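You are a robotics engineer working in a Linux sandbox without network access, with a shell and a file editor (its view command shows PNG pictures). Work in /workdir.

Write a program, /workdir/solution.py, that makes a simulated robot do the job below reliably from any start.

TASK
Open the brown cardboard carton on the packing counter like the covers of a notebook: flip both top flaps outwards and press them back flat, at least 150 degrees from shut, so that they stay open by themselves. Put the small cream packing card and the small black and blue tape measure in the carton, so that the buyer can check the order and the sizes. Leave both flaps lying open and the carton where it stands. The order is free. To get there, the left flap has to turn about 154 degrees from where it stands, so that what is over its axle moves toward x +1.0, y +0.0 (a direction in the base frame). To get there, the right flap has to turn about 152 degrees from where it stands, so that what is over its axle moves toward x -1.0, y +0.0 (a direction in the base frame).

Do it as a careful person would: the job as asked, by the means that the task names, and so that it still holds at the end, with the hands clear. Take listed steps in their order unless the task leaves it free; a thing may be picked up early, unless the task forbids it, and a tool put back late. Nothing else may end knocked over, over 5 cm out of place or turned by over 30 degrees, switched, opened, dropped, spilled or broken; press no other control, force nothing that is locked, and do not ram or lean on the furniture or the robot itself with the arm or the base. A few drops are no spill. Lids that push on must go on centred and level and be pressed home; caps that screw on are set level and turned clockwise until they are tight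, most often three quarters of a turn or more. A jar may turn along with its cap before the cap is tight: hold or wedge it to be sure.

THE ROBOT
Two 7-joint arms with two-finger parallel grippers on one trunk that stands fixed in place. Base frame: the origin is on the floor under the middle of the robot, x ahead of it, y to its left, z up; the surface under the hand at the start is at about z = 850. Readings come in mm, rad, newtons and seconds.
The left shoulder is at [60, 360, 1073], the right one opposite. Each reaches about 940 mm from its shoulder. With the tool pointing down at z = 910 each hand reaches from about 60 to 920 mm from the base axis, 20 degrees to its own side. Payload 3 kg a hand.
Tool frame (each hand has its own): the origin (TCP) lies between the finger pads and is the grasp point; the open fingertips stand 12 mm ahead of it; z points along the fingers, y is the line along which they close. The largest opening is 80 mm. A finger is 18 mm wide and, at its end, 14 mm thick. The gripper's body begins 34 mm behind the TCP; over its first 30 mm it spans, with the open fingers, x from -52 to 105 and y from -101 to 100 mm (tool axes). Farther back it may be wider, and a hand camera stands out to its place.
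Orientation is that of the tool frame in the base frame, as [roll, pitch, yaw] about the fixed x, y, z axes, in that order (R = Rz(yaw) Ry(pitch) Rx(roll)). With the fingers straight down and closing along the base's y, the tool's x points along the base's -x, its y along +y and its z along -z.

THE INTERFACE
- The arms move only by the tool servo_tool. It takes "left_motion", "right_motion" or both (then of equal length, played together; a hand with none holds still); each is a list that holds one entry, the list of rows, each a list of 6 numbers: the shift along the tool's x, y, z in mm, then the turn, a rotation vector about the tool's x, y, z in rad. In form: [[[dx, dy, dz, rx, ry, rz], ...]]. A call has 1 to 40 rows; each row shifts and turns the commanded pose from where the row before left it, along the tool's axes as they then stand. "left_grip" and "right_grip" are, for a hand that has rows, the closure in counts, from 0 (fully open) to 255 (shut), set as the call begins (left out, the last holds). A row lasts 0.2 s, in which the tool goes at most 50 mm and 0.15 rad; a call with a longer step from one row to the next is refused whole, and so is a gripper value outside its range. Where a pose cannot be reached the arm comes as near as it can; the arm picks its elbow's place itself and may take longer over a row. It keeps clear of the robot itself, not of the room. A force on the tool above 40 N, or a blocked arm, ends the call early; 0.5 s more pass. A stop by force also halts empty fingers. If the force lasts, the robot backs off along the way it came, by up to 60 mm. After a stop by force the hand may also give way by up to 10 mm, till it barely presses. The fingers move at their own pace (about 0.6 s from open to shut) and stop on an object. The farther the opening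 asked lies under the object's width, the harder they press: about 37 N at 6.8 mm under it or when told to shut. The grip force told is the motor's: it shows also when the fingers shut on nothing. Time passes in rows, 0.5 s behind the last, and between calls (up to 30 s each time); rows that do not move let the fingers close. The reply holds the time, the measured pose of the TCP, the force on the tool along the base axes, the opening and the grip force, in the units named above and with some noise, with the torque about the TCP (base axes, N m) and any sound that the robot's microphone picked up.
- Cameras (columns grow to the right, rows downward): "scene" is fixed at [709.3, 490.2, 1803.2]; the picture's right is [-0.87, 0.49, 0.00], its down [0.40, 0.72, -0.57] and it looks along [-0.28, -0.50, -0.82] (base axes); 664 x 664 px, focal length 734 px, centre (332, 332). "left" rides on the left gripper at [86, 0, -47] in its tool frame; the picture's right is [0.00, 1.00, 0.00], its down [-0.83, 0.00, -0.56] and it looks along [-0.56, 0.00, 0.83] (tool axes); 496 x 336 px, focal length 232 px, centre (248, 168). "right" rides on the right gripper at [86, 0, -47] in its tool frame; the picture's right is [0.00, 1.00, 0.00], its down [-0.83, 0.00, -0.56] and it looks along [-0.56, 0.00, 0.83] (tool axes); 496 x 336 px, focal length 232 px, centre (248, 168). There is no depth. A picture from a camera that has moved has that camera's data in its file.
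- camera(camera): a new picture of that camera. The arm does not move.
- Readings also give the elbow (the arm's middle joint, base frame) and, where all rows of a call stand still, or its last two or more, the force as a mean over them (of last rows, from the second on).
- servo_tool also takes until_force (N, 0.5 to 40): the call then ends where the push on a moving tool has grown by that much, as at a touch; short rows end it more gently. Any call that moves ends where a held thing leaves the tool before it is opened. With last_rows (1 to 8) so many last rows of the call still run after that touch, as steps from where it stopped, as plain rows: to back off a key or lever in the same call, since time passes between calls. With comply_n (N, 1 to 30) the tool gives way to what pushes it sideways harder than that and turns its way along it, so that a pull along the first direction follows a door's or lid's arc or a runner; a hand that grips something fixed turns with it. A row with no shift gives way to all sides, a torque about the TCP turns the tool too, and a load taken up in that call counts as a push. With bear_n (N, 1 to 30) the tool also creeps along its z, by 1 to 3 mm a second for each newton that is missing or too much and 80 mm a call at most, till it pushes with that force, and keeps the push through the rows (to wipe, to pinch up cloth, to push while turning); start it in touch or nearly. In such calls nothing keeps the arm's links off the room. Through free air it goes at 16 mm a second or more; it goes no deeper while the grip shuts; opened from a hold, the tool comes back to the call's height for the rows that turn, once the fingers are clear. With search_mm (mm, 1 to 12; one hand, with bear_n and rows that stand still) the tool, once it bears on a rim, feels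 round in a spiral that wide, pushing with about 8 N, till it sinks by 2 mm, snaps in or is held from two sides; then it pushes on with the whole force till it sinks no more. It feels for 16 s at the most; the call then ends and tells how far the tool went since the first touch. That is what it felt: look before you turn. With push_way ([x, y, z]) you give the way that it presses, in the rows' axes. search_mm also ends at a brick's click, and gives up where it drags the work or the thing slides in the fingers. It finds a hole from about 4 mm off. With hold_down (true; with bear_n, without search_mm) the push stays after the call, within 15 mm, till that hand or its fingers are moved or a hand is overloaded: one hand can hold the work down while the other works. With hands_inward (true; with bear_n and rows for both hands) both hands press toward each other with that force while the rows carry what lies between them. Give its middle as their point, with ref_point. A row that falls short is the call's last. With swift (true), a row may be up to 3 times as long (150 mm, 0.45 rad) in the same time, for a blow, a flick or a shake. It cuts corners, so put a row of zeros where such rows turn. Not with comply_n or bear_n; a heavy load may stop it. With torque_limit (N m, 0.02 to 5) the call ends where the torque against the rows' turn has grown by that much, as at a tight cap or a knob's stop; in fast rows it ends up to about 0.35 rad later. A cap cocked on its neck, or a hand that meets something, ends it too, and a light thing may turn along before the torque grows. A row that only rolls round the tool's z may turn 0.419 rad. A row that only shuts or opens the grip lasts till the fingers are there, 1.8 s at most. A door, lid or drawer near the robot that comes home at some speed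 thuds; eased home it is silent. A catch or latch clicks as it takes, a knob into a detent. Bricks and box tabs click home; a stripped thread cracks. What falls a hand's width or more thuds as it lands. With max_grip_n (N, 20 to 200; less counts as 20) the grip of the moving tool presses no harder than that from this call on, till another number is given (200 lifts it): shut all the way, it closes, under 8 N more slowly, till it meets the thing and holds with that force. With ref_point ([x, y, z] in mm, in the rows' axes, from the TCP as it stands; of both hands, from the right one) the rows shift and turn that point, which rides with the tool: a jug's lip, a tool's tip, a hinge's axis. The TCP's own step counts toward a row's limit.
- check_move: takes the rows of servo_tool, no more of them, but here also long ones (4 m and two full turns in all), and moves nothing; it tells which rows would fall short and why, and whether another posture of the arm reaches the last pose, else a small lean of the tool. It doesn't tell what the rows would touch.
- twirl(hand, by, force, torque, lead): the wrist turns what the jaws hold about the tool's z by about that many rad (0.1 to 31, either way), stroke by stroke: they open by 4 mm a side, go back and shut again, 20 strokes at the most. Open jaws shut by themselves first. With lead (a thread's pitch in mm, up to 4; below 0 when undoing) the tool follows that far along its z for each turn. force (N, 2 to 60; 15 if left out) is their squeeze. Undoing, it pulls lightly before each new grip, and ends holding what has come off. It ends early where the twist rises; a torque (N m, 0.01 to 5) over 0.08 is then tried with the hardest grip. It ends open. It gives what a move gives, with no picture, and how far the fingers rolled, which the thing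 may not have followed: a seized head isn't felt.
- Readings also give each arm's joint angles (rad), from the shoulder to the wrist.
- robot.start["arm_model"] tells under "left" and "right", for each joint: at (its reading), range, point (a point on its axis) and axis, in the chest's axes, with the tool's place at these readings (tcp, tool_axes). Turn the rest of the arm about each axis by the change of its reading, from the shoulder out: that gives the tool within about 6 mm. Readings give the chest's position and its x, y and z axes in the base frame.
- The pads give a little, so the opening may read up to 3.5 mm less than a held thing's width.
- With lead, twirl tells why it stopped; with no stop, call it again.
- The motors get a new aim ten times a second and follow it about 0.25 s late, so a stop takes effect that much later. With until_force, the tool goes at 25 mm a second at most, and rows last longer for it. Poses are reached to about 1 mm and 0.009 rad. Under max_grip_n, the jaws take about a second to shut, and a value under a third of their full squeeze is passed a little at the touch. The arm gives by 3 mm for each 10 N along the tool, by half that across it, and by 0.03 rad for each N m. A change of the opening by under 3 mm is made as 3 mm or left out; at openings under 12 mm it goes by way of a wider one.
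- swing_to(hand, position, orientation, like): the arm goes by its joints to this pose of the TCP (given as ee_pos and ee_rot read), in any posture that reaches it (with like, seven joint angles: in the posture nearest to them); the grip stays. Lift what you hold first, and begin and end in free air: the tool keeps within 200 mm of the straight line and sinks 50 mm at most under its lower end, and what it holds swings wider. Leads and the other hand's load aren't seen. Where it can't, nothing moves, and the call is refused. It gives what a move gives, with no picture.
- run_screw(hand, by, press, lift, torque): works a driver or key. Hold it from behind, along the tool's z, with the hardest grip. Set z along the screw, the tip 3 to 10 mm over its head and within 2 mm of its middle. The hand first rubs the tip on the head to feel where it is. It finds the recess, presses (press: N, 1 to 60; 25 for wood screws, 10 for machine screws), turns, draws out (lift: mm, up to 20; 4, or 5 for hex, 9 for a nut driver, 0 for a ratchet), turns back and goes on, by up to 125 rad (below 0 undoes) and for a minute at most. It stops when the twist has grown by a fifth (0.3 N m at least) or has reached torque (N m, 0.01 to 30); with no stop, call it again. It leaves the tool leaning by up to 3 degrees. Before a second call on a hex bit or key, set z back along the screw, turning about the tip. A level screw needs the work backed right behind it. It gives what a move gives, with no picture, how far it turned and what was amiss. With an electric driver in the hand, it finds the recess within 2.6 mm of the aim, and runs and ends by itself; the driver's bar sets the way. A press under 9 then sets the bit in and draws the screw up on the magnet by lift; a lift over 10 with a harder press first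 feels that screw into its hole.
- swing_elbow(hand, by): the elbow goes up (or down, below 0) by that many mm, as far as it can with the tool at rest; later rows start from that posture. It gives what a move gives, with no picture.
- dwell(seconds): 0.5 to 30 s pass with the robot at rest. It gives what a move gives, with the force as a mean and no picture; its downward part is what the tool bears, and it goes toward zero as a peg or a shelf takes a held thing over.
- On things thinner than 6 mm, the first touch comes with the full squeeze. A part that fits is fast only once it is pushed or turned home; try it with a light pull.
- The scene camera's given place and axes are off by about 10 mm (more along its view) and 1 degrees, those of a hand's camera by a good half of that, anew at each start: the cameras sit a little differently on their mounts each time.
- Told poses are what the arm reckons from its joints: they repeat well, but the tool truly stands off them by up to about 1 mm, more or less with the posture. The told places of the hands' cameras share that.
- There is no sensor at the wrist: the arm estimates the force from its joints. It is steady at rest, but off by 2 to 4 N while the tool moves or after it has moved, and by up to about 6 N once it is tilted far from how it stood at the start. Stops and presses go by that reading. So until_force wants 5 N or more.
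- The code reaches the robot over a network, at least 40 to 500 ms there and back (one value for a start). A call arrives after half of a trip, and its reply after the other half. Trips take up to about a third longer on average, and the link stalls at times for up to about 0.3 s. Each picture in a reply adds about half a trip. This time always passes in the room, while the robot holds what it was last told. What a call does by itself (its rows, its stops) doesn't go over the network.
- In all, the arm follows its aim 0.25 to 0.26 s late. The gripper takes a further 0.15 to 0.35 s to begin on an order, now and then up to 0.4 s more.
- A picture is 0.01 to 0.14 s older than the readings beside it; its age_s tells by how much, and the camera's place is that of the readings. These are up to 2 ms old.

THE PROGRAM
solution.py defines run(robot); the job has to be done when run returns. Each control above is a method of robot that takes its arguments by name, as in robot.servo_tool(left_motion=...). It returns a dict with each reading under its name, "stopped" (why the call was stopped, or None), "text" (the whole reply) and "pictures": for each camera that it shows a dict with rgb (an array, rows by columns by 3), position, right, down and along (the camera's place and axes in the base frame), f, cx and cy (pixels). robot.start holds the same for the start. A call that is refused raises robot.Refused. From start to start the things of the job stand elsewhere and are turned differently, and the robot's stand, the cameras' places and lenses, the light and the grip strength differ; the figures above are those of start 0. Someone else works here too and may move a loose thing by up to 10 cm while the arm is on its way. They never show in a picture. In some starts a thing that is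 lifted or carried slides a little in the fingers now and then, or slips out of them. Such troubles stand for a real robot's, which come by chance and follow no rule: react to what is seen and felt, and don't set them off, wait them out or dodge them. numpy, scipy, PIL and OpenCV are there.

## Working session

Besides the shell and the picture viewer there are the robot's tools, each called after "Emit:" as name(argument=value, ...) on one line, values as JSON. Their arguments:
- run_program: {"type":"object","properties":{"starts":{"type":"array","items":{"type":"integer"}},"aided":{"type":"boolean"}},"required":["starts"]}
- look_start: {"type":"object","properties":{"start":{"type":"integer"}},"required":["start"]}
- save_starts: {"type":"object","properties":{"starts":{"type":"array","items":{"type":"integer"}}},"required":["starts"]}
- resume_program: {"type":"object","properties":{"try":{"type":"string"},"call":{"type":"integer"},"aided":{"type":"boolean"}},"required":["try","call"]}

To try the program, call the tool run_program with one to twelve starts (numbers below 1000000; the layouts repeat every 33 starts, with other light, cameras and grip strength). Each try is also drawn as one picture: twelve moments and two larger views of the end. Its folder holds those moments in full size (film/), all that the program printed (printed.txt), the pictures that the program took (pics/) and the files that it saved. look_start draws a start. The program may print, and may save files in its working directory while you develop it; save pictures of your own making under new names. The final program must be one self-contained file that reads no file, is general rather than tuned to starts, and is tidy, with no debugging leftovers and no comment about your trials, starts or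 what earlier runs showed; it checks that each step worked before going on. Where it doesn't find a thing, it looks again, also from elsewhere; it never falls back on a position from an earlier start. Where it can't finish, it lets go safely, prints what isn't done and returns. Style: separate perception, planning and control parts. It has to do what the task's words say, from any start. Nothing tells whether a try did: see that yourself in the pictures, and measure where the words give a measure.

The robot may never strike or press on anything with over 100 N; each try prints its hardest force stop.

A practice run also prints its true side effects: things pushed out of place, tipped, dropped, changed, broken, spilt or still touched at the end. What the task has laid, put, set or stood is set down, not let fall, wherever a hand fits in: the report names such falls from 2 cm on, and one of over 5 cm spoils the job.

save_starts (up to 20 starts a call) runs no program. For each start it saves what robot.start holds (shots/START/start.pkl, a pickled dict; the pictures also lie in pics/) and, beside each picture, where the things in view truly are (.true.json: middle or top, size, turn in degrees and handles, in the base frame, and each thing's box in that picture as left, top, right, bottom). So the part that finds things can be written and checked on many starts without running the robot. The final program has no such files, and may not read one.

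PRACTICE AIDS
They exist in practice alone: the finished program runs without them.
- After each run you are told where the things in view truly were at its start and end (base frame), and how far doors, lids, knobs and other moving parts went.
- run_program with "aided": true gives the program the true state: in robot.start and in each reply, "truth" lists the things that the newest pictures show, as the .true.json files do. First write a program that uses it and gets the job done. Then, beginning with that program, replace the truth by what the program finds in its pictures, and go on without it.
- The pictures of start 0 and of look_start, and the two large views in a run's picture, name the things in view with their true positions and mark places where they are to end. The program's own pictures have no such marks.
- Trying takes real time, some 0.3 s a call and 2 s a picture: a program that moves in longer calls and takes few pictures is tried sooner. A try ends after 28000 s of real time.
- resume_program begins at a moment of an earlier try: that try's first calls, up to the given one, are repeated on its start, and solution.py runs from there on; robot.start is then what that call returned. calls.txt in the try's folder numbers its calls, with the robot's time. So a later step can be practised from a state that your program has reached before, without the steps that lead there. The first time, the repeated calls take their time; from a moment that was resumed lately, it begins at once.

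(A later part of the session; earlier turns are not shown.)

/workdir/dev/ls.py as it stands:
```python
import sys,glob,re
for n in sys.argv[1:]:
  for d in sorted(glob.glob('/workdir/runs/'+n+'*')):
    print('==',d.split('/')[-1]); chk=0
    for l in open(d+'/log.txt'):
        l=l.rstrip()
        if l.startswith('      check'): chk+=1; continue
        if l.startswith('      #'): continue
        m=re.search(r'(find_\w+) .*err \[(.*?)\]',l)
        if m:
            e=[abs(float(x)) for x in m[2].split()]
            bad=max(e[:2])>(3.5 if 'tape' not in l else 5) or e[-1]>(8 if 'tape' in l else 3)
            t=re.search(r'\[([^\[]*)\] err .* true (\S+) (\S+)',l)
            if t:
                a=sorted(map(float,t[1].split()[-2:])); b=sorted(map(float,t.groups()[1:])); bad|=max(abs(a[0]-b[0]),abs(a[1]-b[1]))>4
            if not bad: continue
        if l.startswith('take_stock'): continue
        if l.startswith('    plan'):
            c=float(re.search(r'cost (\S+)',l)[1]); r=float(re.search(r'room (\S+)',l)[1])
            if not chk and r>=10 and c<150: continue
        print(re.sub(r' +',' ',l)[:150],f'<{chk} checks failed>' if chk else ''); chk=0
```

```bash
cd /workdir; cp -r dev/src dev/old/src_055; ls runs | grep '^055'; cat runs/055_start113/printed.txt; cut -c1-200 runs/055_start113/log.txt | head -120
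```

```text
055_start110
055_start112
055_start113
055_start115
055_start117
055_start118
055_start119
055_start120
055_start121
055_start122
055_start123
055_start125
put the card in: the card is not where it was
stand back: the right hand fell short
stand back: the right hand fell short
stand back: the right hand fell short
Done.
    [0] find_carton 12 [646.2  38.3  11.4   9.9  13.9] err [1.2 0.3 0.4] true 10.8 12.9 2.1s
    [1] find_bottle 12 [899.5 149.4] true ([900.0, 150.0, 956.0], 0) 1.0s
    [2] find_card 12 [ 510.5 -369.8  850.5] -0  err [ 0.5  0.2  0.5 -0.1] 2.4s
    [3] find_tape 12 [501.6 350.1 883.5] 23 True err [0.6 1.1 0.5 2.8] 13.2s
open_flap 1
    plan right [ 629.9   35.1 1082.1] z [0.49, 0.1, -0.87] cost 58 room 40 open 0 17.3s
      #17  46.9 r 22 [ 628.9   35.8 1081.4] F [-2.5, 1.4, -0.6] w 0.0 q [ 0.5  0.2  0.1  1.9 -0.4  0.6 -2.4] ez 1361.0 
    [4] find_carton 1 [644.3  38.4  11.3   9.9  13.9] err [-0.7  0.4  0.3] true 10.8 12.9 0.1s
    plan right [ 628.1   35.1 1082.1] z [0.49, 0.1, -0.87] cost 58 room 40 open 0 0.8s
      #20  48.2 r 1 [ 627.8   35.  1081.2] F [-2.0, 3.1, -0.1] w 0.0 q [ 0.5  0.2  0.1  1.9 -0.4  0.6 -2.4] ez 1362.0 
      #21  49.4 r 3 [629.3  35.2 995.3] F [-1.0, 1.4, 1.3] w 0.0 q [ 0.5  0.4  0.1  1.9 -0.3  0.6 -2.5] ez 1336.0 
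      #22  51.6 r 8 [629.5  35.4 959. ] F [-1.4, 2.9, 0.9] w 0.0 q [ 0.5  0.4  0.1  1.9 -0.3  0.5 -2.5] ez 1325.9 
      #23  52.8 r 3 [643.7  38.1 959.3] F [-4.7, 0.3, 0.6] w 0.0 q [ 0.5  0.5  0.1  1.8 -0.3  0.6 -2.5] ez 1318.0 
      #24  57.5 r 20 [813.6  72.2 985.4] F [-3.6, 2.2, 0.4] w 0.0 q [ 0.5  0.9 -0.   1.2 -0.6  0.3 -2.3] ez 1210.9 
      #25  58.7 r 3 [819.5  73.  972.5] F [-3.3, 2.4, -0.6] w 0.0 q [ 0.5  0.9 -0.   1.2 -0.6  0.3 -2.3] ez 1198.9 
      #26  60.1 r 3 [ 819.6   73.3 1061. ] F [-2.8, 1.0, 0.1] w 0.0 q [ 0.5  0.8  0.   1.1 -0.5  0.5 -2.4] ez 1230.0 
      #28  65.2 r 22 [ 531.8 -259.5 1299.3] F [0.0, 1.2, 0.4] w 0.0 q [ 0.5 -0.2 -0.3  1.7  0.   1.6 -0.7] ez 1399.0 
take_stock
    [5] find_carton 2 [649.4  39.3  11.4 166.    1.1] err [2.4 0.3 0.4] true 166.1 0.0 0.1s
    [6] find_tape 2 [503.  350.2 883.5] 21 True err [2.  1.2 0.5 1.5] 0.5s
    [7] find_card 2 [ 510.6 -369.4  850.5] -0  err [ 0.6  0.6  0.5 -0.3] 0.1s
    [8] find_bottle 2 [899.3 148.3] true ([900.0, 150.0, 956.0], 0) 0.1s
open_flap -1
    plan left [ 646.6  145.8 1066. ] z [-0.49, -0.1, -0.87] cost 39 room 40 open 0 2.6s
      #32  71.4 l 14 [ 647.3  145.9 1065.1] F [-1.7, -1.5, -0.7] w 0.0 q [0.2 0.6 0.1 1.2 0.2 1.8 0.5] ez 1289.0 
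    [9] find_carton 1 [648.4  38.3  11.2 166.    1.1] err [ 1.4 -0.7  0.2] true 166.1 0.0 0.1s
    plan left [ 645.9  144.8 1066. ] z [-0.49, -0.1, -0.87] cost 39 room 40 open 0 0.7s
      #35  72.7 l 1 [ 645.8  145.5 1066.5] F [-1.7, -1.1, -1.6] w 0.0 q [0.2 0.6 0.1 1.2 0.2 1.8 0.5] ez 1292.1 
      #36  73.9 l 3 [644.7 144.6 979.4] F [-0.7, -1.9, 0.3] w 0.0 q [0.2 0.5 0.1 1.6 0.1 1.4 0.5] ez 1310.9 
      #37  76.2 l 8 [644.6 144.2 943.3] F [-1.1, -1.4, 0.6] w 0.0 q [0.2 0.5 0.1 1.6 0.1 1.3 0.5] ez 1302.0 
      #38  77.4 l 3 [631.  141.6 943.4] F [0.4, 0.6, -0.3] w 0.0 q [0.2 0.5 0.1 1.7 0.1 1.3 0.5] ez 1310.9 
      #39  82.2 l 21 [456.7 106.7 981. ] F [-0.7, -1.1, -1.2] w 0.0 q [0.2 0.3 0.2 2.  0.4 1.6 0.5] ez 1354.9 
      #40  83.2 l 2 [452.8 106.3 972.5] F [-0.9, -2.7, -0.7] w 0.0 q [0.2 0.3 0.2 2.  0.4 1.6 0.5] ez 1354.1 
      #41  84.4 l 3 [ 453.   106.4 1062.1] F [-0.7, -0.8, -2.8] w 0.0 q [0.2 0.2 0.2 1.9 0.4 1.7 0.5] ez 1370.0 
      #43  88.2 l 14 [ 530.1  334.5 1297.1] F [-1.9, -2.7, 0.4] w 0.0 q [ 0.1 -0.2 -0.   1.8  0.1  1.6 -0.9] ez 1400.0 
take_stock
    [10] find_carton 2 [643.7  39.   12.1 166.2 165.5] err [-0.3  1.   0.1] true 167.3 165.4 0.1s
    [11] find_tape 2 [502.7 349.7 883.5] 22 True err [1.7 0.7 0.5 1.7] 1.2s
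    [12] find_card 2 [ 510.4 -370.1  850.5] -0  err [ 0.4 -0.1  0.5 -0.4] 0.1s
    [13] find_bottle 2 [900.4 146.5] true ([900.0, 150.0, 956.0], 0) 0.0s
put_tape
    plan left [508.5 335.2 965.4] z [-0.08, 0.19, -0.98] cost 164 room 40 open 80 3.6s
      #47  95.6 l 14 [508.5 336.  964.6] F [0.6, -0.6, -0.6] w 80.0 q [ 0.1 -0.1  0.   2.5 -0.2  0.9 -0.9] ez 1395.1 
    [14] find_tape 1 [501.5 350.7 883.5] 20 True err [ 0.5  1.7  0.5 -0.1] 0.1s
    plan left [506.8 336.  965.4] z [-0.07, 0.2, -0.98] cost 165 room 40 open 80 3.3s
      #50  98.4 l 1 [507.6 336.1 966. ] F [-2.2, -2.1, 0.6] w 80.0 q [ 0.1 -0.1  0.   2.5 -0.2  0.9 -0.9] ez 1395.1 
      #51 102.0 l 6 [501.1 350.5 891.8] F [-1.4, -1.8, 0.9] w 80.0 q [ 0.1  0.   0.   2.5 -0.3  0.7 -0.9] ez 1385.3 
    [15] find_tape 1 [500.3 351.  883.5] 26 True err [-0.7  2.   0.5  5.7] 0.1s
      #53 104.4 l 3 [501.2 350.3 892. ] F [-0.9, -1.1, 1.1] w 70.7 q [ 0.1  0.   0.   2.5 -0.3  0.7 -0.9] ez 1385.3 
      #54 106.2 l 6 [507.3 336.3 965.5] F [-1.1, -0.9, -3.1] w 70.7 q [ 0.1 -0.1  0.   2.5 -0.2  0.9 -1. ] ez 1395.0 
    plan left [ 610.5  193.5 1036. ] z [-0.04, 0.2, -0.98] cost 91 room 10 open 80 0.4s
      #56 109.5 l 13 [ 610.4  194.  1036.5] F [-1.1, -2.5, -0.9] w 70.7 q [ 0.2  0.2  0.2  1.9 -0.2  1.2 -0.9] ez 1370.0 
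      #57 114.5 l 22 [609.2 197.7 934.2] F [-1.0, -0.4, -1.1] w 70.7 q [ 0.2  0.3  0.1  2.  -0.3  1.  -0.8] ez 1349.9 
      #58 119.6 l 21 [608.7 197.4 896. ] F [-0.7, -0.7, -1.7] w 70.7 q [ 0.2  0.4  0.1  2.  -0.3  0.9 -0.8] ez 1338.9 stopped in row 21 (left hand): the force on the tool changed by as much as was ask
      #59 121.2 l 3 [608.8 197.4 896. ] F [-0.6, -0.6, 1.0] w 80.0 q [ 0.2  0.4  0.1  2.  -0.3  0.9 -0.8] ez 1338.9 
      #60 123.8 l 10 [ 610.5  193.9 1036.3] F [-1.5, -1.5, 1.4] w 80.0 q [ 0.2  0.2  0.2  1.9 -0.2  1.2 -0.9] ez 1369.8 
    [16] find_tape 1 [609.4 198.3 886.5] 12 True err [ 0.4  2.3 -0.5 -0.9] 0.0s
      #63 126.9 l 10 [ 530.1  336.  1297.2] F [-1.4, -1.5, 0.7] w 80.0 q [ 0.  -0.2 -0.   1.7  0.1  1.6 -0.9] ez 1400.2 
      #64 129.0 l 3 [ 530.4  336.1 1297.3] F [-1.5, -1.5, 1.2] w 0.0 q [ 0.  -0.2 -0.   1.7  0.1  1.6 -0.9] ez 1400.2 
take_stock
    [17] find_carton 2 [643.7  39.   12.2 166.3 165.7] err [-0.3  1.   0.2] true 167.5 165.5 0.1s
    [18] find_card 2 [ 510.7 -370.1  850.5] -0  err [ 0.7 -0.1  0.5 -0.5] 0.1s
    [19] find_bottle 2 [899.  147.3] true ([900.0, 150.0, 956.0], 0) 0.0s
put_card
    plan right [ 362.8 -480.1  939.4] z [0.57, 0.72, -0.4] cost 38 room 6 open 80 4.6s
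    plan right [ 532.9 -370.2  969.4] z [-0.5, 0.0, -0.87] cost 0 room 16 open 80 1.3s
      #69 136.8 r 14 [ 532.7 -370.9  968.8] F [2.1, -0.9, 0.1] w 80.0 q [ 0.3  0.2 -0.3  2.   0.1  1.4 -0.1] ez 1364.1 
    [20] find_card 1 [ 510.9 -369.6  850.5] 0  err [0.9 0.4 0.5 0.1] 0.0s
    plan right [ 533.1 -369.5  969.4] z [-0.5, -0.0, -0.87] cost 0 room 16 open 80 1.4s
      #72 138.3 r 1 [ 533.4 -369.1  970.6] F [2.0, -2.7, 0.3] w 80.0 q [ 0.3  0.2 -0.3  2.   0.1  1.4 -0.1] ez 1364.1 
      #73 139.7 r 4 [ 533.  -369.5  884.2] F [3.0, -0.6, 1.2] w 80.0 q [ 0.3  0.4 -0.4  2.1  0.1  1.2 -0.1] ez 1340.0 
      #74 141.0 r 3 [ 532.9 -369.9  869.1] F [2.4, -1.2, 0.0] w 80.0 q [ 0.3  0.4 -0.3  2.1  0.1  1.2 -0.1] ez 1333.9 
    [21] find_card 1 None 0.1s
  SETBACK the card is not where it was
      #76 143.3 r 7 [ 542.7 -369.5  946.2] F [2.9, -1.8, -0.9] w 80.0 q [ 0.3  0.3 -0.4  2.   0.1  1.4 -0.1] ez 1354.0 
      #78 147.0 r 14 [ 529.8 -257.7 1297. ] F [0.0, -0.3, 0.7] w 80.0 q [ 0.4 -0.2 -0.2  1.7  0.   1.6 -0.7] ez 1399.2 
      #79 149.0 r 3 [ 529.8 -257.9 1296.8] F [-0.3, -0.1, 0.8] w 0.0 q [ 0.4 -0.2 -0.2  1.7  0.   1.6 -0.7] ez 1399.2 
take_stock
    [22] find_carton 2 [643.6  39.   12.2 166.3 165.8] err [-0.4  1.   0.2] true 167.5 165.5 0.4s
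    [23] find_card 2 [ 595.4 -361.1  850.5] -3  err [ 0.4 -0.1  0.5 -0.3] 0.5s
    [24] find_bottle 2 [899.  147.5] true ([900.0, 150.0, 956.0], 0) 0.1s
put_card
    plan right [ 362.8 -489.1  939.4] z [0.57, 0.72, -0.4] cost 44 room 6 open 80 4.5s
    plan right [ 613.8 -362.2  968.4] z [-0.26, 0.01, -0.97] cost 16 room 12 open 80 1.1s
      #84 156.9 r 14 [ 613.4 -362.5  968.4] F [0.8, 0.4, 0.4] w 80.0 q [ 0.3  0.3 -0.4  1.9  0.1  1.2 -0. ] ez 1352.8 
    [25] find_card 1 [ 595.6 -360.9  850.5] -3  err [ 0.6  0.1  0.5 -0.2] 0.0s
    plan right [ 613.9 -361.9  968.4] z [-0.26, 0.01, -0.97] cost 16 room 12 open 80 0.9s
      #87 158.5 r 1 [ 613.6 -361.6  968.9] F [2.3, -0.5, 1.1] w 80.0 q [ 0.3  0.3 -0.4  1.9  0.1  1.2 -0. ] ez 1353.1 
      #88 159.9 r 4 [ 614.9 -361.9  882.7] F [2.6, -0.9, 0.7] w 80.0 q [ 0.3  0.4 -0.3  2.   0.2  1.  -0.1] ez 1328.0 
      #89 161.1 r 3 [ 613.4 -361.4  869.1] F [0.9, -0.8, 1.2] w 80.0 q [ 0.3  0.5 -0.3  2.   0.2  1.  -0.1] ez 1323.0 
    [26] find_card 1 [ 595.8 -360.9  850.5] -3  err [ 0.8  0.1  0.5 -0.2] 0.0s
      #91 163.2 r 6 [ 614.1 -361.9  864.6] F [-0.4, -0.7, 6.3] w 79.8 q [ 0.3  0.5 -0.3  2.   0.2  1.  -0.1] ez 1321.0 
      #92 169.6 r 29 [ 421.4 -434.1  864.6] F [2.9, 2.5, 7.3] w 80.0 q [ 0.2  0.  -0.4  2.7 -0.1  0.7 -0.1] ez 1389.0 
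      #93 171.4 r 5 [ 419.9 -433.   967. ] F [1.5, -0.2, 0.4] w 80.0 q [ 0.2 -0.3 -0.4  2.6 -0.2  1.1 -0.1] ez 1398.0 
    [27] find_card 1 [ 449.1 -419.3  850.5] -2  err [ 1.1 -0.3  0.5  0.5] 0.5s
    plan right [ 471.3 -419.9  969.4] z [-0.5, 0.01, -0.87] cost 0 room 23 open 80 0.5s
      #96 173.7 r 6 [ 471.9 -419.2  968.5] F [1.9, -2.0, 0.3] w 80.0 q [ 0.3  0.1 -0.4  2.2 -0.   1.4 -0.1] ez 1382.9 
    [28] find_card 1 [ 448.9 -419.2  850.5] -1  err [ 0.9 -0.2  0.5  0.6] 0.2s
    plan right [ 471.1 -419.8  969.4] z [-0.5, 0.01, -0.87] cost 0 room 23 open 80 0.6s
      #99 175.0 r 1 [ 471.3 -420.4  969.6] F [1.5, -1.5, 0.8] w 80.0 q [ 0.3  0.1 -0.4  2.2 -0.   1.4 -0.1] ez 1383.9 
      #100 176.4 r 4 [ 470.9 -419.5  884.3] F [2.6, -1.9, 1.3] w 80.0 q [ 0.2  0.2 -0.4  2.3  0.   1.2 -0.1] ez 1365.0 
      #101 177.6 r 3 [ 471.  -419.6  869. ] F [2.1, -1.4, 0.8] w 80.0 q [ 0.2  0.3 -0.4  2.3  0.   1.1 -0.1] ez 1359.9 
    [29] find_card 1 [ 448.9 -419.2  850.5] -2  err [ 0.9 -0.2  0.5  0.5] 0.0s
      #103 179.7 r 6 [ 471.1 -419.3  865.4] F [0.7, -1.7, 6.8] w 80.0 q [ 0.2  0.3 -0.4  2.3  0.   1.1 -0.1] ez 1358.0 
      #104 181.7 r 7 [ 425.  -432.5  865.5] F [5.6, 1.5, 7.3] w 80.0 q [ 0.2  0.2 -0.4  2.4 -0.   1.1 -0.1] ez 1373.2 
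      #105 183.3 r 5 [ 423.6 -433.8  968. ] F [2.5, -0.3, -0.6] w 80.0 q [ 0.2 -0.1 -0.4  2.4 -0.1  1.3 -0.1] ez 1393.8 
    [30] find_card 1 [ 410.  -431.   850.5] -1  err [ 1.  -0.   0.5  0.4] 0.0s
    plan right [ 432.2 -431.2  969.4] z [-0.5, 0.01, -0.87] cost 0 room 27 open 80 0.4s
      #108 184.5 r 1 [ 431.8 -431.   968.8] F [2.1, -1.0, 0.3] w 80.0 q [ 0.2 -0.  -0.4  2.4 -0.1  1.3 -0.1] ez 1391.9 
    [31] find_card 1 [ 409.6 -431.   850.5] -1  err [0.6 0.  0.5 0.4] 0.0s
    plan right [ 431.8 -431.2  969.4] z [-0.5, 0.0, -0.87] cost 0 room 27 open 80 0.3s
      #111 185.7 r 1 [ 431.7 -431.1  968.7] F [2.2, -0.9, 0.3] w 80.0 q [ 0.2 -0.1 -0.4  2.4 -0.1  1.3 -0.1] ez 1391.9 
      #112 187.1 r 4 [ 432.1 -431.8  885.8] F [2.1, -0.6, 0.6] w 80.0 q [ 0.2  0.1 -0.4  2.4 -0.   1.1 -0.1] ez 1377.8 
      #113 188.5 r 4 [ 432.3 -430.7  869.1] F [3.3, -0.4, 1.0] w 80.0 q [ 0.2  0.2 -0.4  2.4 -0.   1.1 -0.1] ez 1372.2 
    [32] find_card 1 [ 410.  -431.   850.5] -1  err [1.  0.  0.5 0.4] 0.0s
      #115 190.6 r 6 [ 432.6 -430.9  865.6] F [1.7, -1.3, 6.9] w 79.8 q [ 0.2  0.2 -0.4  2.4 -0.   1.1 -0.1] ez 1371.0 
      #116 191.6 r 2 [ 425.7 -432.8  865.3] F [4.5, 2.2, 6.0] w 80.0 q [ 0.2  0.2 -0.4  2.4 -0.   1.1 -0.1] ez 1372.9 
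      #117 193.2 r 5 [ 422.8 -433.   968.4] F [1.9, -0.9, -0.3] w 80.0 q [ 0.2 -0.1 -0.4  2.4 -0.1  1.3 -0.1] ez 1394.0 
    [33] find_card 1 [ 403.1 -433.3  850.5] -0  err [ 1.1 -0.3  0.5 -0.3] 0.0s
    plan right [ 363.5 -489.1  939.4] z [0.57, 0.72, -0.4] cost 27 room 6 open 80 0.4s
```

```bash
cd /workdir; cut -c1-190 runs/055_start122/log.txt | head -70; cat dev/t13.py
```

```text
    [0] find_carton 12 [698.4  40.  -62.3  10.6  12.9] err [ 0.4  0.  -0.3] true 10.8 12.9 0.8s
    [1] find_bottle 12 [1000.4  100.2] true None 0.3s
    [2] find_card 12 [ 610.6 -420.2  850.5] -0  err [ 0.6 -0.2  0.5 -0.1] 1.3s
    [3] find_tape 12 [807.4 303.1 883.5] 122 True err [ 0.4 -0.9  0.5 -0.4] 8.4s
open_flap -1
    plan right [ 674.6   10.1 1087.8] z [-0.23, 0.44, -0.87] cost 83 room 40 open 0 12.2s
      #17  35.6 r 22 [ 673.5    9.9 1087.9] F [1.0, -2.8, -0.9] w 0.0 q [ 0.5  0.6 -0.2  1.3  0.6  1.4  1.3] ez 1295.0 
    [4] find_carton 1 [697.1  39.4 -62.3  10.6  12.9] err [-0.9 -0.6 -0.3] true 10.8 12.9 0.1s
    plan right [ 673.3    9.4 1087.8] z [-0.23, 0.44, -0.87] cost 83 room 40 open 0 1.0s
      #20  36.8 r 1 [ 673.4    9.7 1088.3] F [1.1, -2.6, -0.8] w 0.0 q [ 0.5  0.6 -0.2  1.3  0.6  1.4  1.3] ez 1295.9 
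      #21  38.0 r 3 [ 673.1    9.5 1000.3] F [0.8, -1.1, -1.4] w 0.0 q [ 0.6  0.6 -0.2  1.4  0.5  1.2  1.3] ez 1286.0 
      #22  40.2 r 8 [672.8  10.6 964.8] F [1.0, -1.1, -0.4] w 0.0 q [ 0.6  0.6 -0.2  1.4  0.5  1.1  1.3] ez 1277.2 
      #23  41.4 r 3 [666.2  23.4 965.2] F [1.2, -3.3, -1.3] w 0.0 q [ 0.6  0.6 -0.2  1.4  0.5  1.1  1.3] ez 1277.9 
      #24  46.0 r 20 [583.6 177.3 981.6] F [0.0, -2.5, -0.3] w 0.0 q [ 0.6  0.7 -0.   1.4  0.9  1.1  1.3] ez 1265.0 
      #25  47.2 r 3 [582.4 181.  971.3] F [0.2, -2.5, -1.5] w 0.0 q [0.7 0.7 0.  1.4 0.9 1.1 1.3] ez 1261.9 
      #26  48.4 r 3 [ 583.5  180.6 1061.7] F [-1.1, -0.6, -1.3] w 0.0 q [ 0.6  0.6 -0.   1.3  0.9  1.2  1.4] ez 1284.8 
      #28  53.6 r 22 [ 532.9 -256.7 1302.1] F [1.5, -1.6, -0.9] w 0.0 q [ 0.4 -0.3 -0.2  1.8 -0.   1.5 -0.7] ez 1398.9 
take_stock
    [5] find_carton 2 [696.1  44.2 -62.6   3.1 166. ] err [0.1 2.2 0.4] true 3.0 166.5 0.1s
    [6] find_tape 2 [806.3 302.5 883.5] 118 True err [-0.7 -1.5  0.5 -4.2] 0.3s
    [7] find_card 2 [ 610.7 -419.9  850.5] -0  err [ 0.7  0.1  0.5 -0.2] 0.1s
    [8] find_bottle 2 [1003.1   95.7] true ([1000.0, 100.0, 956.0], 0) 0.1s
open_flap 1
    plan right [ 656.7   44.1 1066. ] z [0.23, -0.44, -0.87] cost 31 room 40 open 0 2.2s
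      #32  60.2 r 14 [ 656.7   44.2 1066. ] F [-0.8, -0.8, -0.2] w 0.0 q [ 0.7  0.7  0.   1.1 -0.5  1.5 -1.2] ez 1270.2 
    [9] find_carton 1 [695.6  42.4 -62.6   3.1 166. ] err [-0.4  0.4  0.4] true 3.0 166.5 0.0s
    plan right [ 656.2   42.3 1066. ] z [0.23, -0.44, -0.87] cost 31 room 40 open 0 0.6s
      #35  61.5 r 1 [ 656.1   42.8 1066.1] F [-0.7, -0.2, -0.3] w 0.0 q [ 0.7  0.7  0.   1.1 -0.5  1.5 -1.2] ez 1270.9 
      #36  62.7 r 3 [656.3  40.9 978. ] F [0.3, -1.0, -1.0] w 0.0 q [ 0.6  0.7  0.1  1.3 -0.4  1.2 -1.2] ez 1270.0 
      #37  64.7 r 7 [657.3  40.7 944.1] F [0.6, -0.9, -0.6] w 0.0 q [ 0.6  0.7  0.1  1.4 -0.4  1.2 -1.2] ez 1260.1 
      #38  66.1 r 4 [663.3  28.6 943.6] F [-0.8, 1.1, -1.0] w 0.0 q [ 0.6  0.7  0.1  1.4 -0.4  1.2 -1.2] ez 1262.9 
      #39  70.9 r 21 [ 744.8 -130.2  980.3] F [0.9, -0.4, 1.3] w 0.0 q [ 0.6  0.7 -0.1  1.4 -0.8  1.2 -1.2] ez 1271.9 
      #40  71.9 r 2 [ 747.1 -132.6  971.5] F [0.1, -0.5, 0.7] w 0.0 q [ 0.6  0.7 -0.2  1.4 -0.8  1.2 -1.2] ez 1268.0 
      #41  73.2 r 3 [ 746.7 -131.7 1062.7] F [-0.3, -0.4, -0.9] w 0.0 q [ 0.6  0.6 -0.2  1.4 -0.7  1.3 -1.3] ez 1290.0 
      #43  76.8 r 14 [ 533.  -255.6 1299.8] F [0.1, -1.0, -0.5] w 0.0 q [ 0.5 -0.3 -0.2  1.8 -0.   1.5 -0.7] ez 1398.9 
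take_stock
    [10] find_carton 2 [698.9  39.1 -62.  167.3 168.5] err [0.9 1.1 0. ] true 166.1 168.2 0.1s
    [11] find_tape 2 [806.6 302.6 883.5] 117 True err [-0.4 -1.4  0.5 -4.5] 0.1s
    [12] find_card 2 [ 611.  -419.8  850.5] -0  err [ 1.   0.2  0.5 -0. ] 0.1s
    [13] find_bottle 2 [1003.4   96.1] true ([1000.0, 100.0, 956.0], 0) 0.1s
put_tape
      check row 5: the arm is stretched; short by 5.0 mm and 0.017 rad; another posture of the arm rea
      check row 4: joint 7 at its end (1 is at the shoulder); short by 28.0 mm and 0.297 rad; another 
      check row 5: the arm is stretched; short by 59.0 mm and 0.192 rad; no clear posture reaches the 
      check row 4: joint 7 at its end (1 is at the shoulder); short by 33.0 mm and 0.349 rad; no clear
      check row 5: the arm is stretched; short by 61.0 mm and 0.192 rad; no clear posture reaches the 
      check row 4: joint 7 at its end (1 is at the shoulder); short by 33.0 mm and 0.349 rad; no clear
      check row 5: the arm is stretched; short by 51.0 mm and 0.192 rad; no clear posture reaches the 
      check row 5: joint 7 at its end (1 is at the shoulder); short by 112.0 mm and 1.152 rad; no clea
      check row 5: the arm is stretched; short by 57.0 mm and 0.192 rad; no clear posture reaches the 
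      check row 4: joint 7 at its end (1 is at the shoulder); short by 32.0 mm and 0.367 rad; no clear
      check row 5: the arm is stretched; short by 51.0 mm and 0.192 rad; no clear posture reaches the 
      check row 5: joint 7 at its end (1 is at the shoulder); short by 111.0 mm and 1.169 rad; no clea
      check row 5: the arm is stretched; short by 51.0 mm and 0.192 rad; no clear posture reaches the 
      check row 5: joint 7 at its end (1 is at the shoulder); short by 113.0 mm and 1.152 rad; no clea
      check row 4: the arm is stretched; short by 27.0 mm and 0.087 rad; no clear posture reaches the 
      check row 4: joint 7 at its end (1 is at the shoulder); short by 48.0 mm and 0.489 rad; no clear
      check row 4: the arm is stretched; short by 27.0 mm and 0.087 rad; no clear posture reaches the 
      check row 4: joint 7 at its end (1 is at the shoulder); short by 48.0 mm and 0.489 rad; no clear
      check row 4: the arm is stretched; short by 29.0 mm and 0.105 rad; no clear posture reaches the 
      check row 4: joint 7 at its end (1 is at the shoulder); short by 48.0 mm and 0.506 rad; no clear
      check row 4: the arm is stretched; short by 169.0 mm and 0.14 rad; no clear posture reaches the 
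      check row 4: the arm is stretched; short by 159.0 mm and 1.292 rad; no clear posture reaches the
      check row 3: the arm is stretched; short by 23.0 mm and 0.017 rad; no clear posture reaches the 
      check row 3: the arm is stretched; short by 12.0 mm and 0.087 rad; no clear posture reaches the 
      check row 3: the arm is stretched; short by 13.0 mm and 0.017 rad; no clear posture reaches the 
      check row 3: the arm is stretched; short by 13.0 mm and 0.105 rad; no clear posture reaches the 
      check row 3: the arm is stretched; short by 5.0 mm and 0.017 rad; no clear posture reaches the l
      check row 3: the arm is stretched; short by 16.0 mm and 0.087 rad; no clear posture reaches the 
      check row 3: the arm is stretched; short by 5.0 mm and 0.017 rad; no clear posture reaches the l
__name__='x'; exec(open('/workdir/dev/t5.py').read())
import re
def final_scene(d):
    f=f'/tmp/sc_{d}.pkl'
    if os.path.exists(f): return unplain(pickle.load(open(f,'rb')))
    sc=scene_of(d); R=recs(d)
    i=[k for k,r in enumerate(R) if r['fn']=='find_card' and len(r['views'])==1][0]
    last=lambda fn: unplain([r for r in R[:i] if r['fn']==fn and r['res']][-1]['res'])
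    sc.carton,sc.tape,sc.card=last('find_carton'),last('find_tape'),last('find_card')
    import dataclasses as dc
    pl=lambda x:(type(x).__name__,{f.name:pl(getattr(x,f.name)) for f in dc.fields(x)}) if dc.is_dataclass(x) else x
    pickle.dump(pl(sc),open(f,'wb')); return sc
RUNS=sorted({int(d.split('start')[1])%33:os.path.basename(d) for d in sorted(glob.glob('../runs/024_*')+glob.glob('../runs/039_*'))}.items())
```

```bash
cd /workdir; cut -c1-200 runs/055_start113/log.txt | sed -n '120,200p'; echo; grep -v '^      check' runs/055_start122/log.txt | cut -c1-190 | sed -n '42,130p' | grep -n -B6 -A8 'stand back\|fell' | head -60; cat runs/055_start122/printed.txt
```

```text
    plan right [ 363.5 -489.1  939.4] z [0.57, 0.72, -0.4] cost 27 room 6 open 80 0.4s
      #120 197.8 r 18 [ 363.4 -489.5  939.1] F [-4.4, 0.8, -1.0] w 80.0 q [-0.  -0.2 -0.9  2.8  1.1  1.2 -0.6] ez 1392.0 
    [34] find_card 1 [ 402.1 -433.9  850.5] -0  err [ 0.1 -0.9  0.5 -0.4] 0.0s
      #122 203.1 r 14 [ 397.4 -459.4  869.6] F [-5.5, 1.1, -0.2] w 80.0 q [ 0.1  0.2 -0.8  2.7  1.4  1.3 -0.8] ez 1375.1 
      #123 204.7 r 5 [ 397.9 -458.7  890.2] F [-4.5, 1.0, -0.7] w 80.0 q [ 0.1  0.1 -0.9  2.8  1.4  1.3 -0.8] ez 1385.0 
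      #124 206.5 r 3 [ 398.1 -458.5  891. ] F [-3.8, 0.9, 1.0] w 0.2 q [ 0.1  0.1 -0.9  2.8  1.4  1.2 -0.8] ez 1384.9 
      #125 207.5 r 2 [ 404.  -459.9  906.1] F [-5.2, 0.4, -1.3] w 0.2 q [ 0.1 -0.  -0.9  2.8  1.3  1.2 -0.7] ez 1390.1 
      #127 209.4 r 5 [ 497.5 -459.5  965.6] F [-5.2, 0.9, -0.3] w 0.2 q [ 0.2 -0.  -0.8  2.6  1.4  1.2 -0.5] ez 1390.0 
    plan right [ 614.3   32.7 1060. ] z [0.05, 0.92, -0.4] cost 0 room 40 open 0 0.6s
      #129 215.0 r 24 [ 616.7   31.9 1058.9] F [-3.0, -1.7, -0.3] w 0.2 q [ 0.7  0.3 -0.3  1.9  1.6  1.  -0.1] ez 1351.9 
      #130 216.4 l 4 [ 529.6  325.6 1323.2] F [-0.1, -1.6, -1.1] w 0.0 q [ 0.  -0.2 -0.1  1.6  0.4  1.8 -0.9] ez 1397.8 
    [35] held seen [ 621.3   73.2 1040.1] 1014.8 true ([621.0, 70.0, 1041.0], 1016.0)
      check row 5: joint 7 at its end (1 is at the shoulder); short by 22.0 mm and 0.384 rad; another 
    plan right [ 652.  -117.8 1045.7] z [0.59, 0.05, -0.81] cost 190 room 8 open 13 2.3s
      #134 223.4 r 22 [ 651.  -115.  1045.6] F [-2.5, 2.8, -0.3] w 0.2 q [ 0.6  0.4 -0.2  1.5  2.9 -0.6  0.4] ez 1327.0 
      #135 228.4 r 8 [ 652.1 -118.   935.7] F [-3.6, 1.7, 1.6] w 0.2 q [ 0.6  0.5 -0.1  1.7  2.5 -0.4  0.8] ez 1299.9 
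    card before [676.0, -117.0, 900.0] 85 [857.0, 943.0]
      #136 230.2 r 3 [ 652.1 -118.3  935.9] F [-3.6, 0.3, 2.0] w 13.0 q [ 0.6  0.5 -0.1  1.7  2.5 -0.4  0.8] ez 1299.9 
    card after [673.0, -115.0, 892.0] 81 [854.0, 929.0]
      #137 232.5 r 7 [ 651.  -119.1 1034. ] F [-2.9, 1.0, -0.6] w 13.1 q [ 0.7  0.4 -0.2  1.5  2.9 -0.6  0.5] ez 1323.1 
    card out [671.0, -108.0, 890.0] 71 [854.0, 926.0]
    [36] find_card 1 [ 677.9 -120.4  853.5] 102  err [  6.9 -12.4 -36.5   1.2] 0.0s
      #140 234.8 l 6 [ 528.8  335.9 1296.6] F [-0.5, -1.9, 1.7] w 0.0 q [ 0.  -0.2 -0.   1.8  0.1  1.6 -0.9] ez 1400.1 
      check row 1: joint 5, 6 at its end (1 is at the shoulder); short by 41.0 mm and 0.017 rad; anoth
      check row 2: joint 5, 6 at its end (1 is at the shoulder); short by 81.0 mm and 0.611 rad; anoth
      check row 1: joint 5, 6 at its end (1 is at the shoulder); short by 41.0 mm and 0.017 rad; anoth
      check row 2: joint 5, 6 at its end (1 is at the shoulder); short by 81.0 mm and 0.995 rad; anoth
      #145 236.2 r 5 [ 651.  -118.9 1033.9] F [-2.4, 1.6, 0.5] w 13.1 q [ 0.7  0.4 -0.2  1.5  2.9 -0.6  0.5] ez 1323.1 
      check row 1: joint 5, 6 at its end (1 is at the shoulder); short by 31.0 mm and 0.017 rad; anoth
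      check row 2: joint 5, 6 at its end (1 is at the shoulder); short by 77.0 mm and 0.576 rad; anoth
      check row 1: joint 5, 6 at its end (1 is at the shoulder); short by 31.0 mm and 0.017 rad; anoth
      check row 2: joint 5, 6 at its end (1 is at the shoulder); short by 77.0 mm and 0.96 rad; anothe
      #150 237.5 r 5 [ 650.5 -120.  1043.6] F [-2.3, 1.7, -0.3] w 13.1 q [ 0.7  0.4 -0.2  1.6  2.9 -0.6  0.5] ez 1327.1 
      check row 1: joint 5, 6 at its end (1 is at the shoulder); short by 31.0 mm and 0.017 rad; anoth
      check row 2: joint 5, 6 at its end (1 is at the shoulder); short by 75.0 mm and 0.576 rad; anoth
      check row 1: joint 5, 6 at its end (1 is at the shoulder); short by 31.0 mm and 0.017 rad; anoth
      check row 2: joint 5, 6 at its end (1 is at the shoulder); short by 75.0 mm and 0.96 rad; anothe
      #155 238.8 r 4 [ 648.8 -120.3 1051.4] F [-2.6, 1.9, 0.0] w 13.1 q [ 0.7  0.4 -0.2  1.6  2.9 -0.6  0.5] ez 1330.9 
      #156 240.4 r 3 [ 648.8 -120.1 1052. ] F [-2.1, 2.7, -0.3] w 0.0 q [ 0.7  0.4 -0.2  1.6  2.9 -0.6  0.5] ez 1330.9 
take_stock
    [37] find_carton 2 [643.2  38.7  12.1 165.9 165.2] err [-0.8  0.7  0.1] true 167.6 165.6 0.1s
    [38] find_bottle 2 [900.9 146.2] true ([900.0, 150.0, 956.0], 0) 0.0s
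END {'all': 158, 'servo_tool': 80, 'camera': 43, 'check_move': 38} 454s

put the tape measure in: there is no room for the hand, or no arm reaches
put the tape measure in: there is no room for the hand, or no arm reaches
stand back: the left hand fell short
stand back: the left hand fell short
stand back: the left hand fell short
put the tape measure in: the tape is not where it was
put the tape measure in: there is no room for the hand, or no arm reaches
put the tape measure in: there is no room for the hand, or no arm reaches
put the tape measure in: there is no room for the hand, or no arm reaches
put the tape measure in: there is no room for the hand, or no arm reaches
put the tape measure in: there is no room for the hand, or no arm reaches
Not done: put the tape measure in
```

```bash
cd /workdir; python3 dev/ls.py 055_start120; grep -n 'find_carton' runs/055_start120/log.txt | cut -c1-150
```

```text
== 055_start120
 [1] find_bottle 12 [799. 200.] true ([800.0, 200.0, 956.0], 0) 0.3s 
open_flap 1 
 [8] find_bottle 2 [800.5 199.6] true ([801.0, 200.0, 957.0], 1) 0.1s 
open_flap -1 
 [12] find_card 2 None 0.5s 
 [13] find_bottle 2 [798.4 198.5] true ([800.0, 200.0, 956.0], 0) 0.1s 
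put_tape 
 [18] find_card 2 None 0.4s 
 [19] find_bottle 2 [798.9 199.6] true ([800.0, 200.0, 956.0], 0) 0.0s 
put_card 
 plan right [ 263.6 -191.8 939.4] z [0.57, -0.72, -0.4] cost 79 room 6 open 80 4.9s 
 plan right [ 432.1 -320. 969.4] z [-0.5, 0.01, -0.87] cost 0 room 6 open 80 0.8s 
 plan right [ 432.6 -319.9 969.4] z [-0.5, 0.0, -0.87] cost 0 room 6 open 80 0.9s 
 [22] find_card 1 [ 316.9 -266.4 850.5] 2 err [-13.1 -0.4 0.5 -0.3] 0.1s 
 plan right [ 335.3 -265.8 968.4] z [-0.26, -0.01, -0.97] cost 16 room 3 open 80 0.4s 
 plan right [ 349. -265.4 968.4] z [-0.26, -0.01, -0.97] cost 16 room 3 open 80 0.4s 
 plan right [ 325.3 -250.5 968.4] z [-0.26, -0.0, -0.97] cost 16 room 3 open 80 0.5s 
 plan right [ 325.3 -250.4 968.4] z [-0.26, -0.0, -0.97] cost 16 room 3 open 80 0.6s 
 plan right [ 263.6 -192.6 939.4] z [0.57, -0.72, -0.4] cost 65 room 6 open 80 0.6s 
 [30] held seen [ 564.4 66.8 1039.7] 1015.1 true ([565.0, 64.0, 1041.0], 1016.0) 
 plan right [ 583.6 -77.8 1052.5] z [0.48, 0.23, -0.84] cost 138 room 8 open 13 1.4s 
 card before [604.0, -69.0, 904.0] 85 [858.0, 951.0] 
 card after [600.0, -73.0, 892.0] 81 [854.0, 929.0] 
 card out [600.0, -73.0, 892.0] 82 [854.0, 929.0] 
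 [31] find_card 1 [603.9 -79.9 853.5] 107 err [ 3.9 -6.9 -38.5 -0.8] 0.0s 
 [33] find_bottle 2 [797.8 199.7] true ([800.0, 200.0, 956.0], 0) 0.1s 
END {'all': 129, 'servo_tool': 71, 'camera': 39, 'check_move': 22} 434s 
1:    [0] find_carton 12 [562.1  77.7  17.2   9.6  13.6] err [ 0.1 -0.3  0.2] true 10.8 12.9 1.7s
8:    [4] find_carton 1 [561.7  77.8  17.1   9.6  13.6] err [-0.3 -0.2  0.1] true 10.8 12.9 0.1s
19:    [5] find_carton 2 [565.4  78.   17.3 166.9   0.7] err [ 1.4 -1.   0.3] true 167.0 -0.0 0.1s
26:    [9] find_carton 1 [563.8  78.   17.2 166.9   0.7] err [-0.2 -1.   0.2] true 167.0 -0.0 0.1s
37:    [10] find_carton 2 [555.6  76.   17.2 168.7 166.4] err [-1.4 -0.   0.2] true 170.0 166.2 0.2s
61:    [17] find_carton 2 [555.8  75.8  17.2 168.5 166.5] err [-1.2 -0.2  0.2] true 170.0 166.3 0.1s
127:    [32] find_carton 2 [554.1  76.3  16.7 168.5 160.1] err [-0.9 -0.7 -0.3] true 170.0 160.0 0.1s
```

```bash
cd /workdir; sed -n '61,130p' runs/055_start120/log.txt | cut -c1-180; ls runs/055_start120 runs/055_start120/film
```

```text
    [17] find_carton 2 [555.8  75.8  17.2 168.5 166.5] err [-1.2 -0.2  0.2] true 170.0 166.3 0.1s
    [18] find_card 2 None 0.4s
    [19] find_bottle 2 [798.9 199.6] true ([800.0, 200.0, 956.0], 0) 0.0s
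put_card
    plan right [ 263.6 -191.8  939.4] z [0.57, -0.72, -0.4] cost 79 room 6 open 80 4.9s
    plan right [ 432.1 -320.   969.4] z [-0.5, 0.01, -0.87] cost 0 room 6 open 80 0.8s
      #69 146.0 r 14 [ 432.3 -320.   969.6] F [0.2, 0.1, -0.1] w 79.7 q [ 0.5 -0.1 -0.5  2.4  0.   1.3  0.1] ez 1393.0 
    [20] find_card 1 [ 410.4 -319.9  850.5] -0  err [ 0.4  0.1  0.5 -0. ] 0.1s
    plan right [ 432.6 -319.9  969.4] z [-0.5, 0.0, -0.87] cost 0 room 6 open 80 0.9s
      #72 147.9 r 1 [ 432.2 -320.   969.7] F [0.8, -0.1, -0.1] w 79.7 q [ 0.5 -0.1 -0.5  2.4  0.   1.3  0.1] ez 1393.0 
      #73 149.4 r 4 [ 432.4 -320.   883.5] F [0.2, -0.7, 1.5] w 79.7 q [ 0.5  0.1 -0.4  2.4  0.1  1.1  0. ] ez 1377.1 
      #74 150.7 r 3 [ 433.1 -320.   870.2] F [1.4, -0.6, 2.9] w 79.7 q [ 0.5  0.2 -0.4  2.4  0.1  1.1 -0. ] ez 1373.2 
    [21] find_card 1 [ 410.7 -319.8  850.5] 0  err [0.7 0.2 0.5 0.4] 0.1s
      #76 153.0 r 6 [ 433.2 -319.8  865.7] F [1.3, 0.0, 4.2] w 79.7 q [ 0.5  0.2 -0.4  2.4  0.1  1.1 -0. ] ez 1371.1 
      #77 157.1 r 17 [ 325.  -248.2  865.7] F [3.3, -0.6, 4.7] w 79.7 q [ 0.6 -0.1 -0.3  2.7  0.2  1.   0.2] ez 1394.0 
      #78 158.8 r 5 [ 324.9 -248.4  968.4] F [1.9, 0.2, 0.5] w 79.7 q [ 0.6 -0.4 -0.3  2.7  0.1  1.3  0.3] ez 1397.0 
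    [22] find_card 1 [ 316.9 -266.4  850.5] 2  err [-13.1  -0.4   0.5  -0.3] 0.1s
    plan right [ 335.3 -265.8  968.4] z [-0.26, -0.01, -0.97] cost 16 room 3 open 80 0.4s
      #81 161.4 r 6 [ 335.  -265.4  968.3] F [0.6, 0.1, 0.4] w 79.7 q [ 0.5 -0.5 -0.2  2.8 -0.1  1.1  0.3] ez 1386.9 
    [23] find_card 1 [ 330.6 -266.1  850.5] 2  err [ 0.6 -0.1  0.5  0.1] 0.1s
    plan right [ 349.  -265.4  968.4] z [-0.26, -0.01, -0.97] cost 16 room 3 open 80 0.4s
      #84 163.0 r 1 [ 349.2 -266.   968.5] F [-0.1, -1.2, -0.2] w 79.7 q [ 0.5 -0.5 -0.3  2.8 -0.1  1.1  0.3] ez 1391.1 
      #85 164.5 r 4 [ 349.3 -265.9  882.7] F [0.8, -1.0, 1.5] w 79.7 q [ 0.6 -0.2 -0.3  2.8  0.   0.8  0.2] ez 1399.1 
      #86 165.8 r 3 [ 349.1 -265.1  868.4] F [0.5, -0.5, 0.5] w 79.7 q [ 0.6 -0.2 -0.3  2.9  0.   0.7  0.2] ez 1397.9 
    [24] find_card 1 [ 331.  -266.1  850.5] 2  err [ 1.  -0.1  0.5  0. ] 0.0s
      #88 168.1 r 6 [ 349.  -264.9  864.6] F [-0.4, -1.3, 6.3] w 79.7 q [ 0.6 -0.2 -0.3  2.9  0.   0.7  0.2] ez 1397.9 
      #89 169.8 r 5 [ 321.8 -248.4  864.8] F [4.2, -2.1, 6.7] w 79.7 q [ 0.6 -0.2 -0.2  2.9  0.1  0.7  0.3] ez 1399.1 
      #90 171.5 r 5 [ 320.6 -247.4  966.1] F [1.7, -0.2, -0.4] w 79.7 q [ 0.5 -0.5 -0.2  2.8  0.   1.1  0.4] ez 1386.1 
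    [25] find_card 1 [ 306.9 -250.7  850.5] 1  err [-0.1  0.3  0.5  0.7] 0.4s
    plan right [ 325.3 -250.5  968.4] z [-0.26, -0.0, -0.97] cost 16 room 3 open 80 0.5s
      #93 173.1 r 1 [ 325.4 -251.   968.8] F [0.3, -0.2, 0.0] w 79.7 q [ 0.5 -0.5 -0.2  2.8 -0.   1.1  0.4] ez 1386.1 
    [26] find_card 1 [ 306.9 -250.4  850.5] 0  err [-0.1  0.6  0.5  0.3] 0.2s
    plan right [ 325.3 -250.4  968.4] z [-0.26, -0.0, -0.97] cost 16 room 3 open 80 0.6s
      #96 174.7 r 1 [ 325.9 -249.5  967.7] F [-0.1, -0.7, 0.1] w 79.7 q [ 0.5 -0.5 -0.2  2.8 -0.   1.1  0.4] ez 1385.9 
      #97 176.2 r 4 [ 323.9 -250.7  883. ] F [0.7, 0.5, 1.9] w 79.7 q [ 0.6 -0.3 -0.2  2.9  0.   0.8  0.3] ez 1399.0 
      #98 177.5 r 3 [ 326.1 -250.4  869.4] F [0.5, 0.6, 1.0] w 79.7 q [ 0.6 -0.2 -0.2  2.9  0.1  0.7  0.3] ez 1398.9 
    [27] find_card 1 [ 307.2 -250.4  850.5] 1  err [0.2 0.6 0.5 0.6] 0.1s
      #100 179.9 r 6 [ 326.9 -250.   864.8] F [-0.1, 0.1, 6.4] w 79.9 q [ 0.6 -0.2 -0.2  2.9  0.1  0.7  0.3] ez 1399.1 
      #101 180.8 r 1 [ 322.4 -247.7  864.7] F [3.7, -1.3, 5.9] w 79.7 q [ 0.6 -0.2 -0.2  2.9  0.1  0.7  0.3] ez 1399.1 
      #102 182.5 r 5 [ 318.7 -248.2  966.7] F [0.4, 0.0, -1.7] w 79.7 q [ 0.5 -0.6 -0.2  2.9  0.   1.1  0.4] ez 1385.1 
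    [28] find_card 1 [ 303.  -248.5  850.5] 0  err [0.  0.5 0.5 0.2] 0.0s
    plan right [ 263.6 -192.6  939.4] z [0.57, -0.72, -0.4] cost 65 room 6 open 80 0.6s
      #105 187.5 r 18 [ 263.9 -192.2  939.9] F [0.7, 0.2, 1.6] w 79.7 q [ 0.7 -0.2  0.6  2.8 -0.8  1.4  0.6] ez 1395.9 
    [29] find_card 1 [ 302.2 -248.1  850.5] -0  err [-0.8  0.9  0.5 -0. ] 0.0s
      #107 193.0 r 15 [ 297.4 -222.9  869.3] F [-1.6, 1.0, 2.4] w 79.7 q [ 0.6  0.1  0.5  2.8 -1.1  1.3  0.9] ez 1382.9 
      #108 194.7 r 5 [ 298.  -221.8  890.1] F [-0.4, 0.9, -0.3] w 79.7 q [ 0.6 -0.   0.5  2.9 -1.   1.3  0.8] ez 1391.0 
      #109 197.0 r 3 [ 298.5 -221.8  891.6] F [-0.1, 0.6, 4.2] w 0.0 q [ 0.6 -0.   0.5  2.9 -1.   1.3  0.8] ez 1391.0 
      #110 198.2 r 2 [ 303.4 -223.2  904.9] F [-0.3, 1.5, -0.1] w 0.0 q [ 0.6 -0.1  0.5  2.9 -1.   1.3  0.7] ez 1393.9 
      #112 200.7 r 7 [ 368.1 -222.1 1026.8] F [-0.5, 0.4, 1.2] w 0.0 q [ 0.6 -0.4  0.3  2.8 -1.   1.3  0.3] ez 1394.2 
    plan right [ 527.1   66.9 1060. ] z [0.91, -0.15, -0.4] cost 0 room 40 open 0 0.5s
      #114 205.3 r 18 [ 525.1   68.7 1059.5] F [-0.5, -1.6, 2.8] w 0.0 q [ 0.6  0.2  0.4  2.1 -1.6  1.   0.1] ez 1372.0 
      #115 206.8 l 4 [ 472.9  362.3 1319.4] F [2.8, 0.5, 0.5] w 0.0 q [-0.  -0.2 -0.2  1.7  0.4  1.9 -1. ] ez 1398.9 
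    [30] held seen [ 564.4   66.8 1039.7] 1015.1 true ([565.0, 64.0, 1041.0], 1016.0)
    plan right [ 583.6  -77.8 1052.5] z [0.48, 0.23, -0.84] cost 138 room 8 open 13 1.4s
      #118 211.3 r 14 [ 583.9  -78.  1052.5] F [-0.3, 0.2, 0.8] w 0.0 q [ 0.3 -0.   0.2  2.4 -0.1  0.2 -2.8] ez 1389.9 
      #119 216.5 r 8 [584.  -78.7 942.8] F [-0.9, -0.3, 1.8] w 0.0 q [ 0.5  0.2 -0.1  2.4 -0.5 -0.  -2.5] ez 1363.0 
    card before [604.0, -69.0, 904.0] 85 [858.0, 951.0]
      #120 218.5 r 3 [584.  -78.8 942.9] F [-0.9, -0.3, 1.8] w 13.0 q [ 0.5  0.2 -0.   2.4 -0.5 -0.  -2.5] ez 1363.0 
    card after [600.0, -73.0, 892.0] 81 [854.0, 929.0]
      #121 221.0 r 7 [ 583.1  -77.4 1042. ] F [0.5, -1.4, -0.4] w 13.0 q [ 0.3  0.   0.2  2.4 -0.1  0.2 -2.8] ez 1389.2 
    card out [600.0, -73.0, 892.0] 82 [854.0, 929.0]
    [31] find_card 1 [603.9 -79.9 853.5] 107  err [  3.9  -6.9 -38.5  -0.8] 0.0s
      #124 223.8 l 6 [ 471.8  371.9 1295.3] F [0.4, -0.1, 1.2] w 0.0 q [-0.  -0.4 -0.   1.9  0.   1.7 -1. ] ez 1397.1 
      #126 229.2 r 22 [ 472.4 -221.7 1294.5] F [0.3, -0.5, 0.2] w 13.0 q [ 0.  -0.3  0.2  1.8  0.1  1.7 -0.7] ez 1397.9 
      #127 230.9 r 3 [ 472.5 -221.6 1294.4] F [0.4, -0.4, 0.2] w 0.0 q [ 0.  -0.3  0.2  1.8  0.1  1.7 -0.7] ez 1397.9 
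take_stock
    [32] find_carton 2 [554.1  76.3  16.7 168.5 160.1] err [-0.9 -0.7 -0.3] true 170.0 160.0 0.1s
    [33] find_bottle 2 [797.8 199.7] true ([800.0, 200.0, 956.0], 0) 0.1s
END {'all': 129, 'servo_tool': 71, 'camera': 39, 'check_move': 22} 434s
runs/055_start120:
calls.txt
film
film.png
log.txt
pics
printed.txt
rec.pkl
solution.py

runs/055_start120/film:
00_0s.png
01_13s.png
02_56s.png
03_70s.png
04_89s.png
05_102s.png
06_128s.png
07_146s.png
08_175s.png
09_198s.png
10_219s.png
11_232s.png
```

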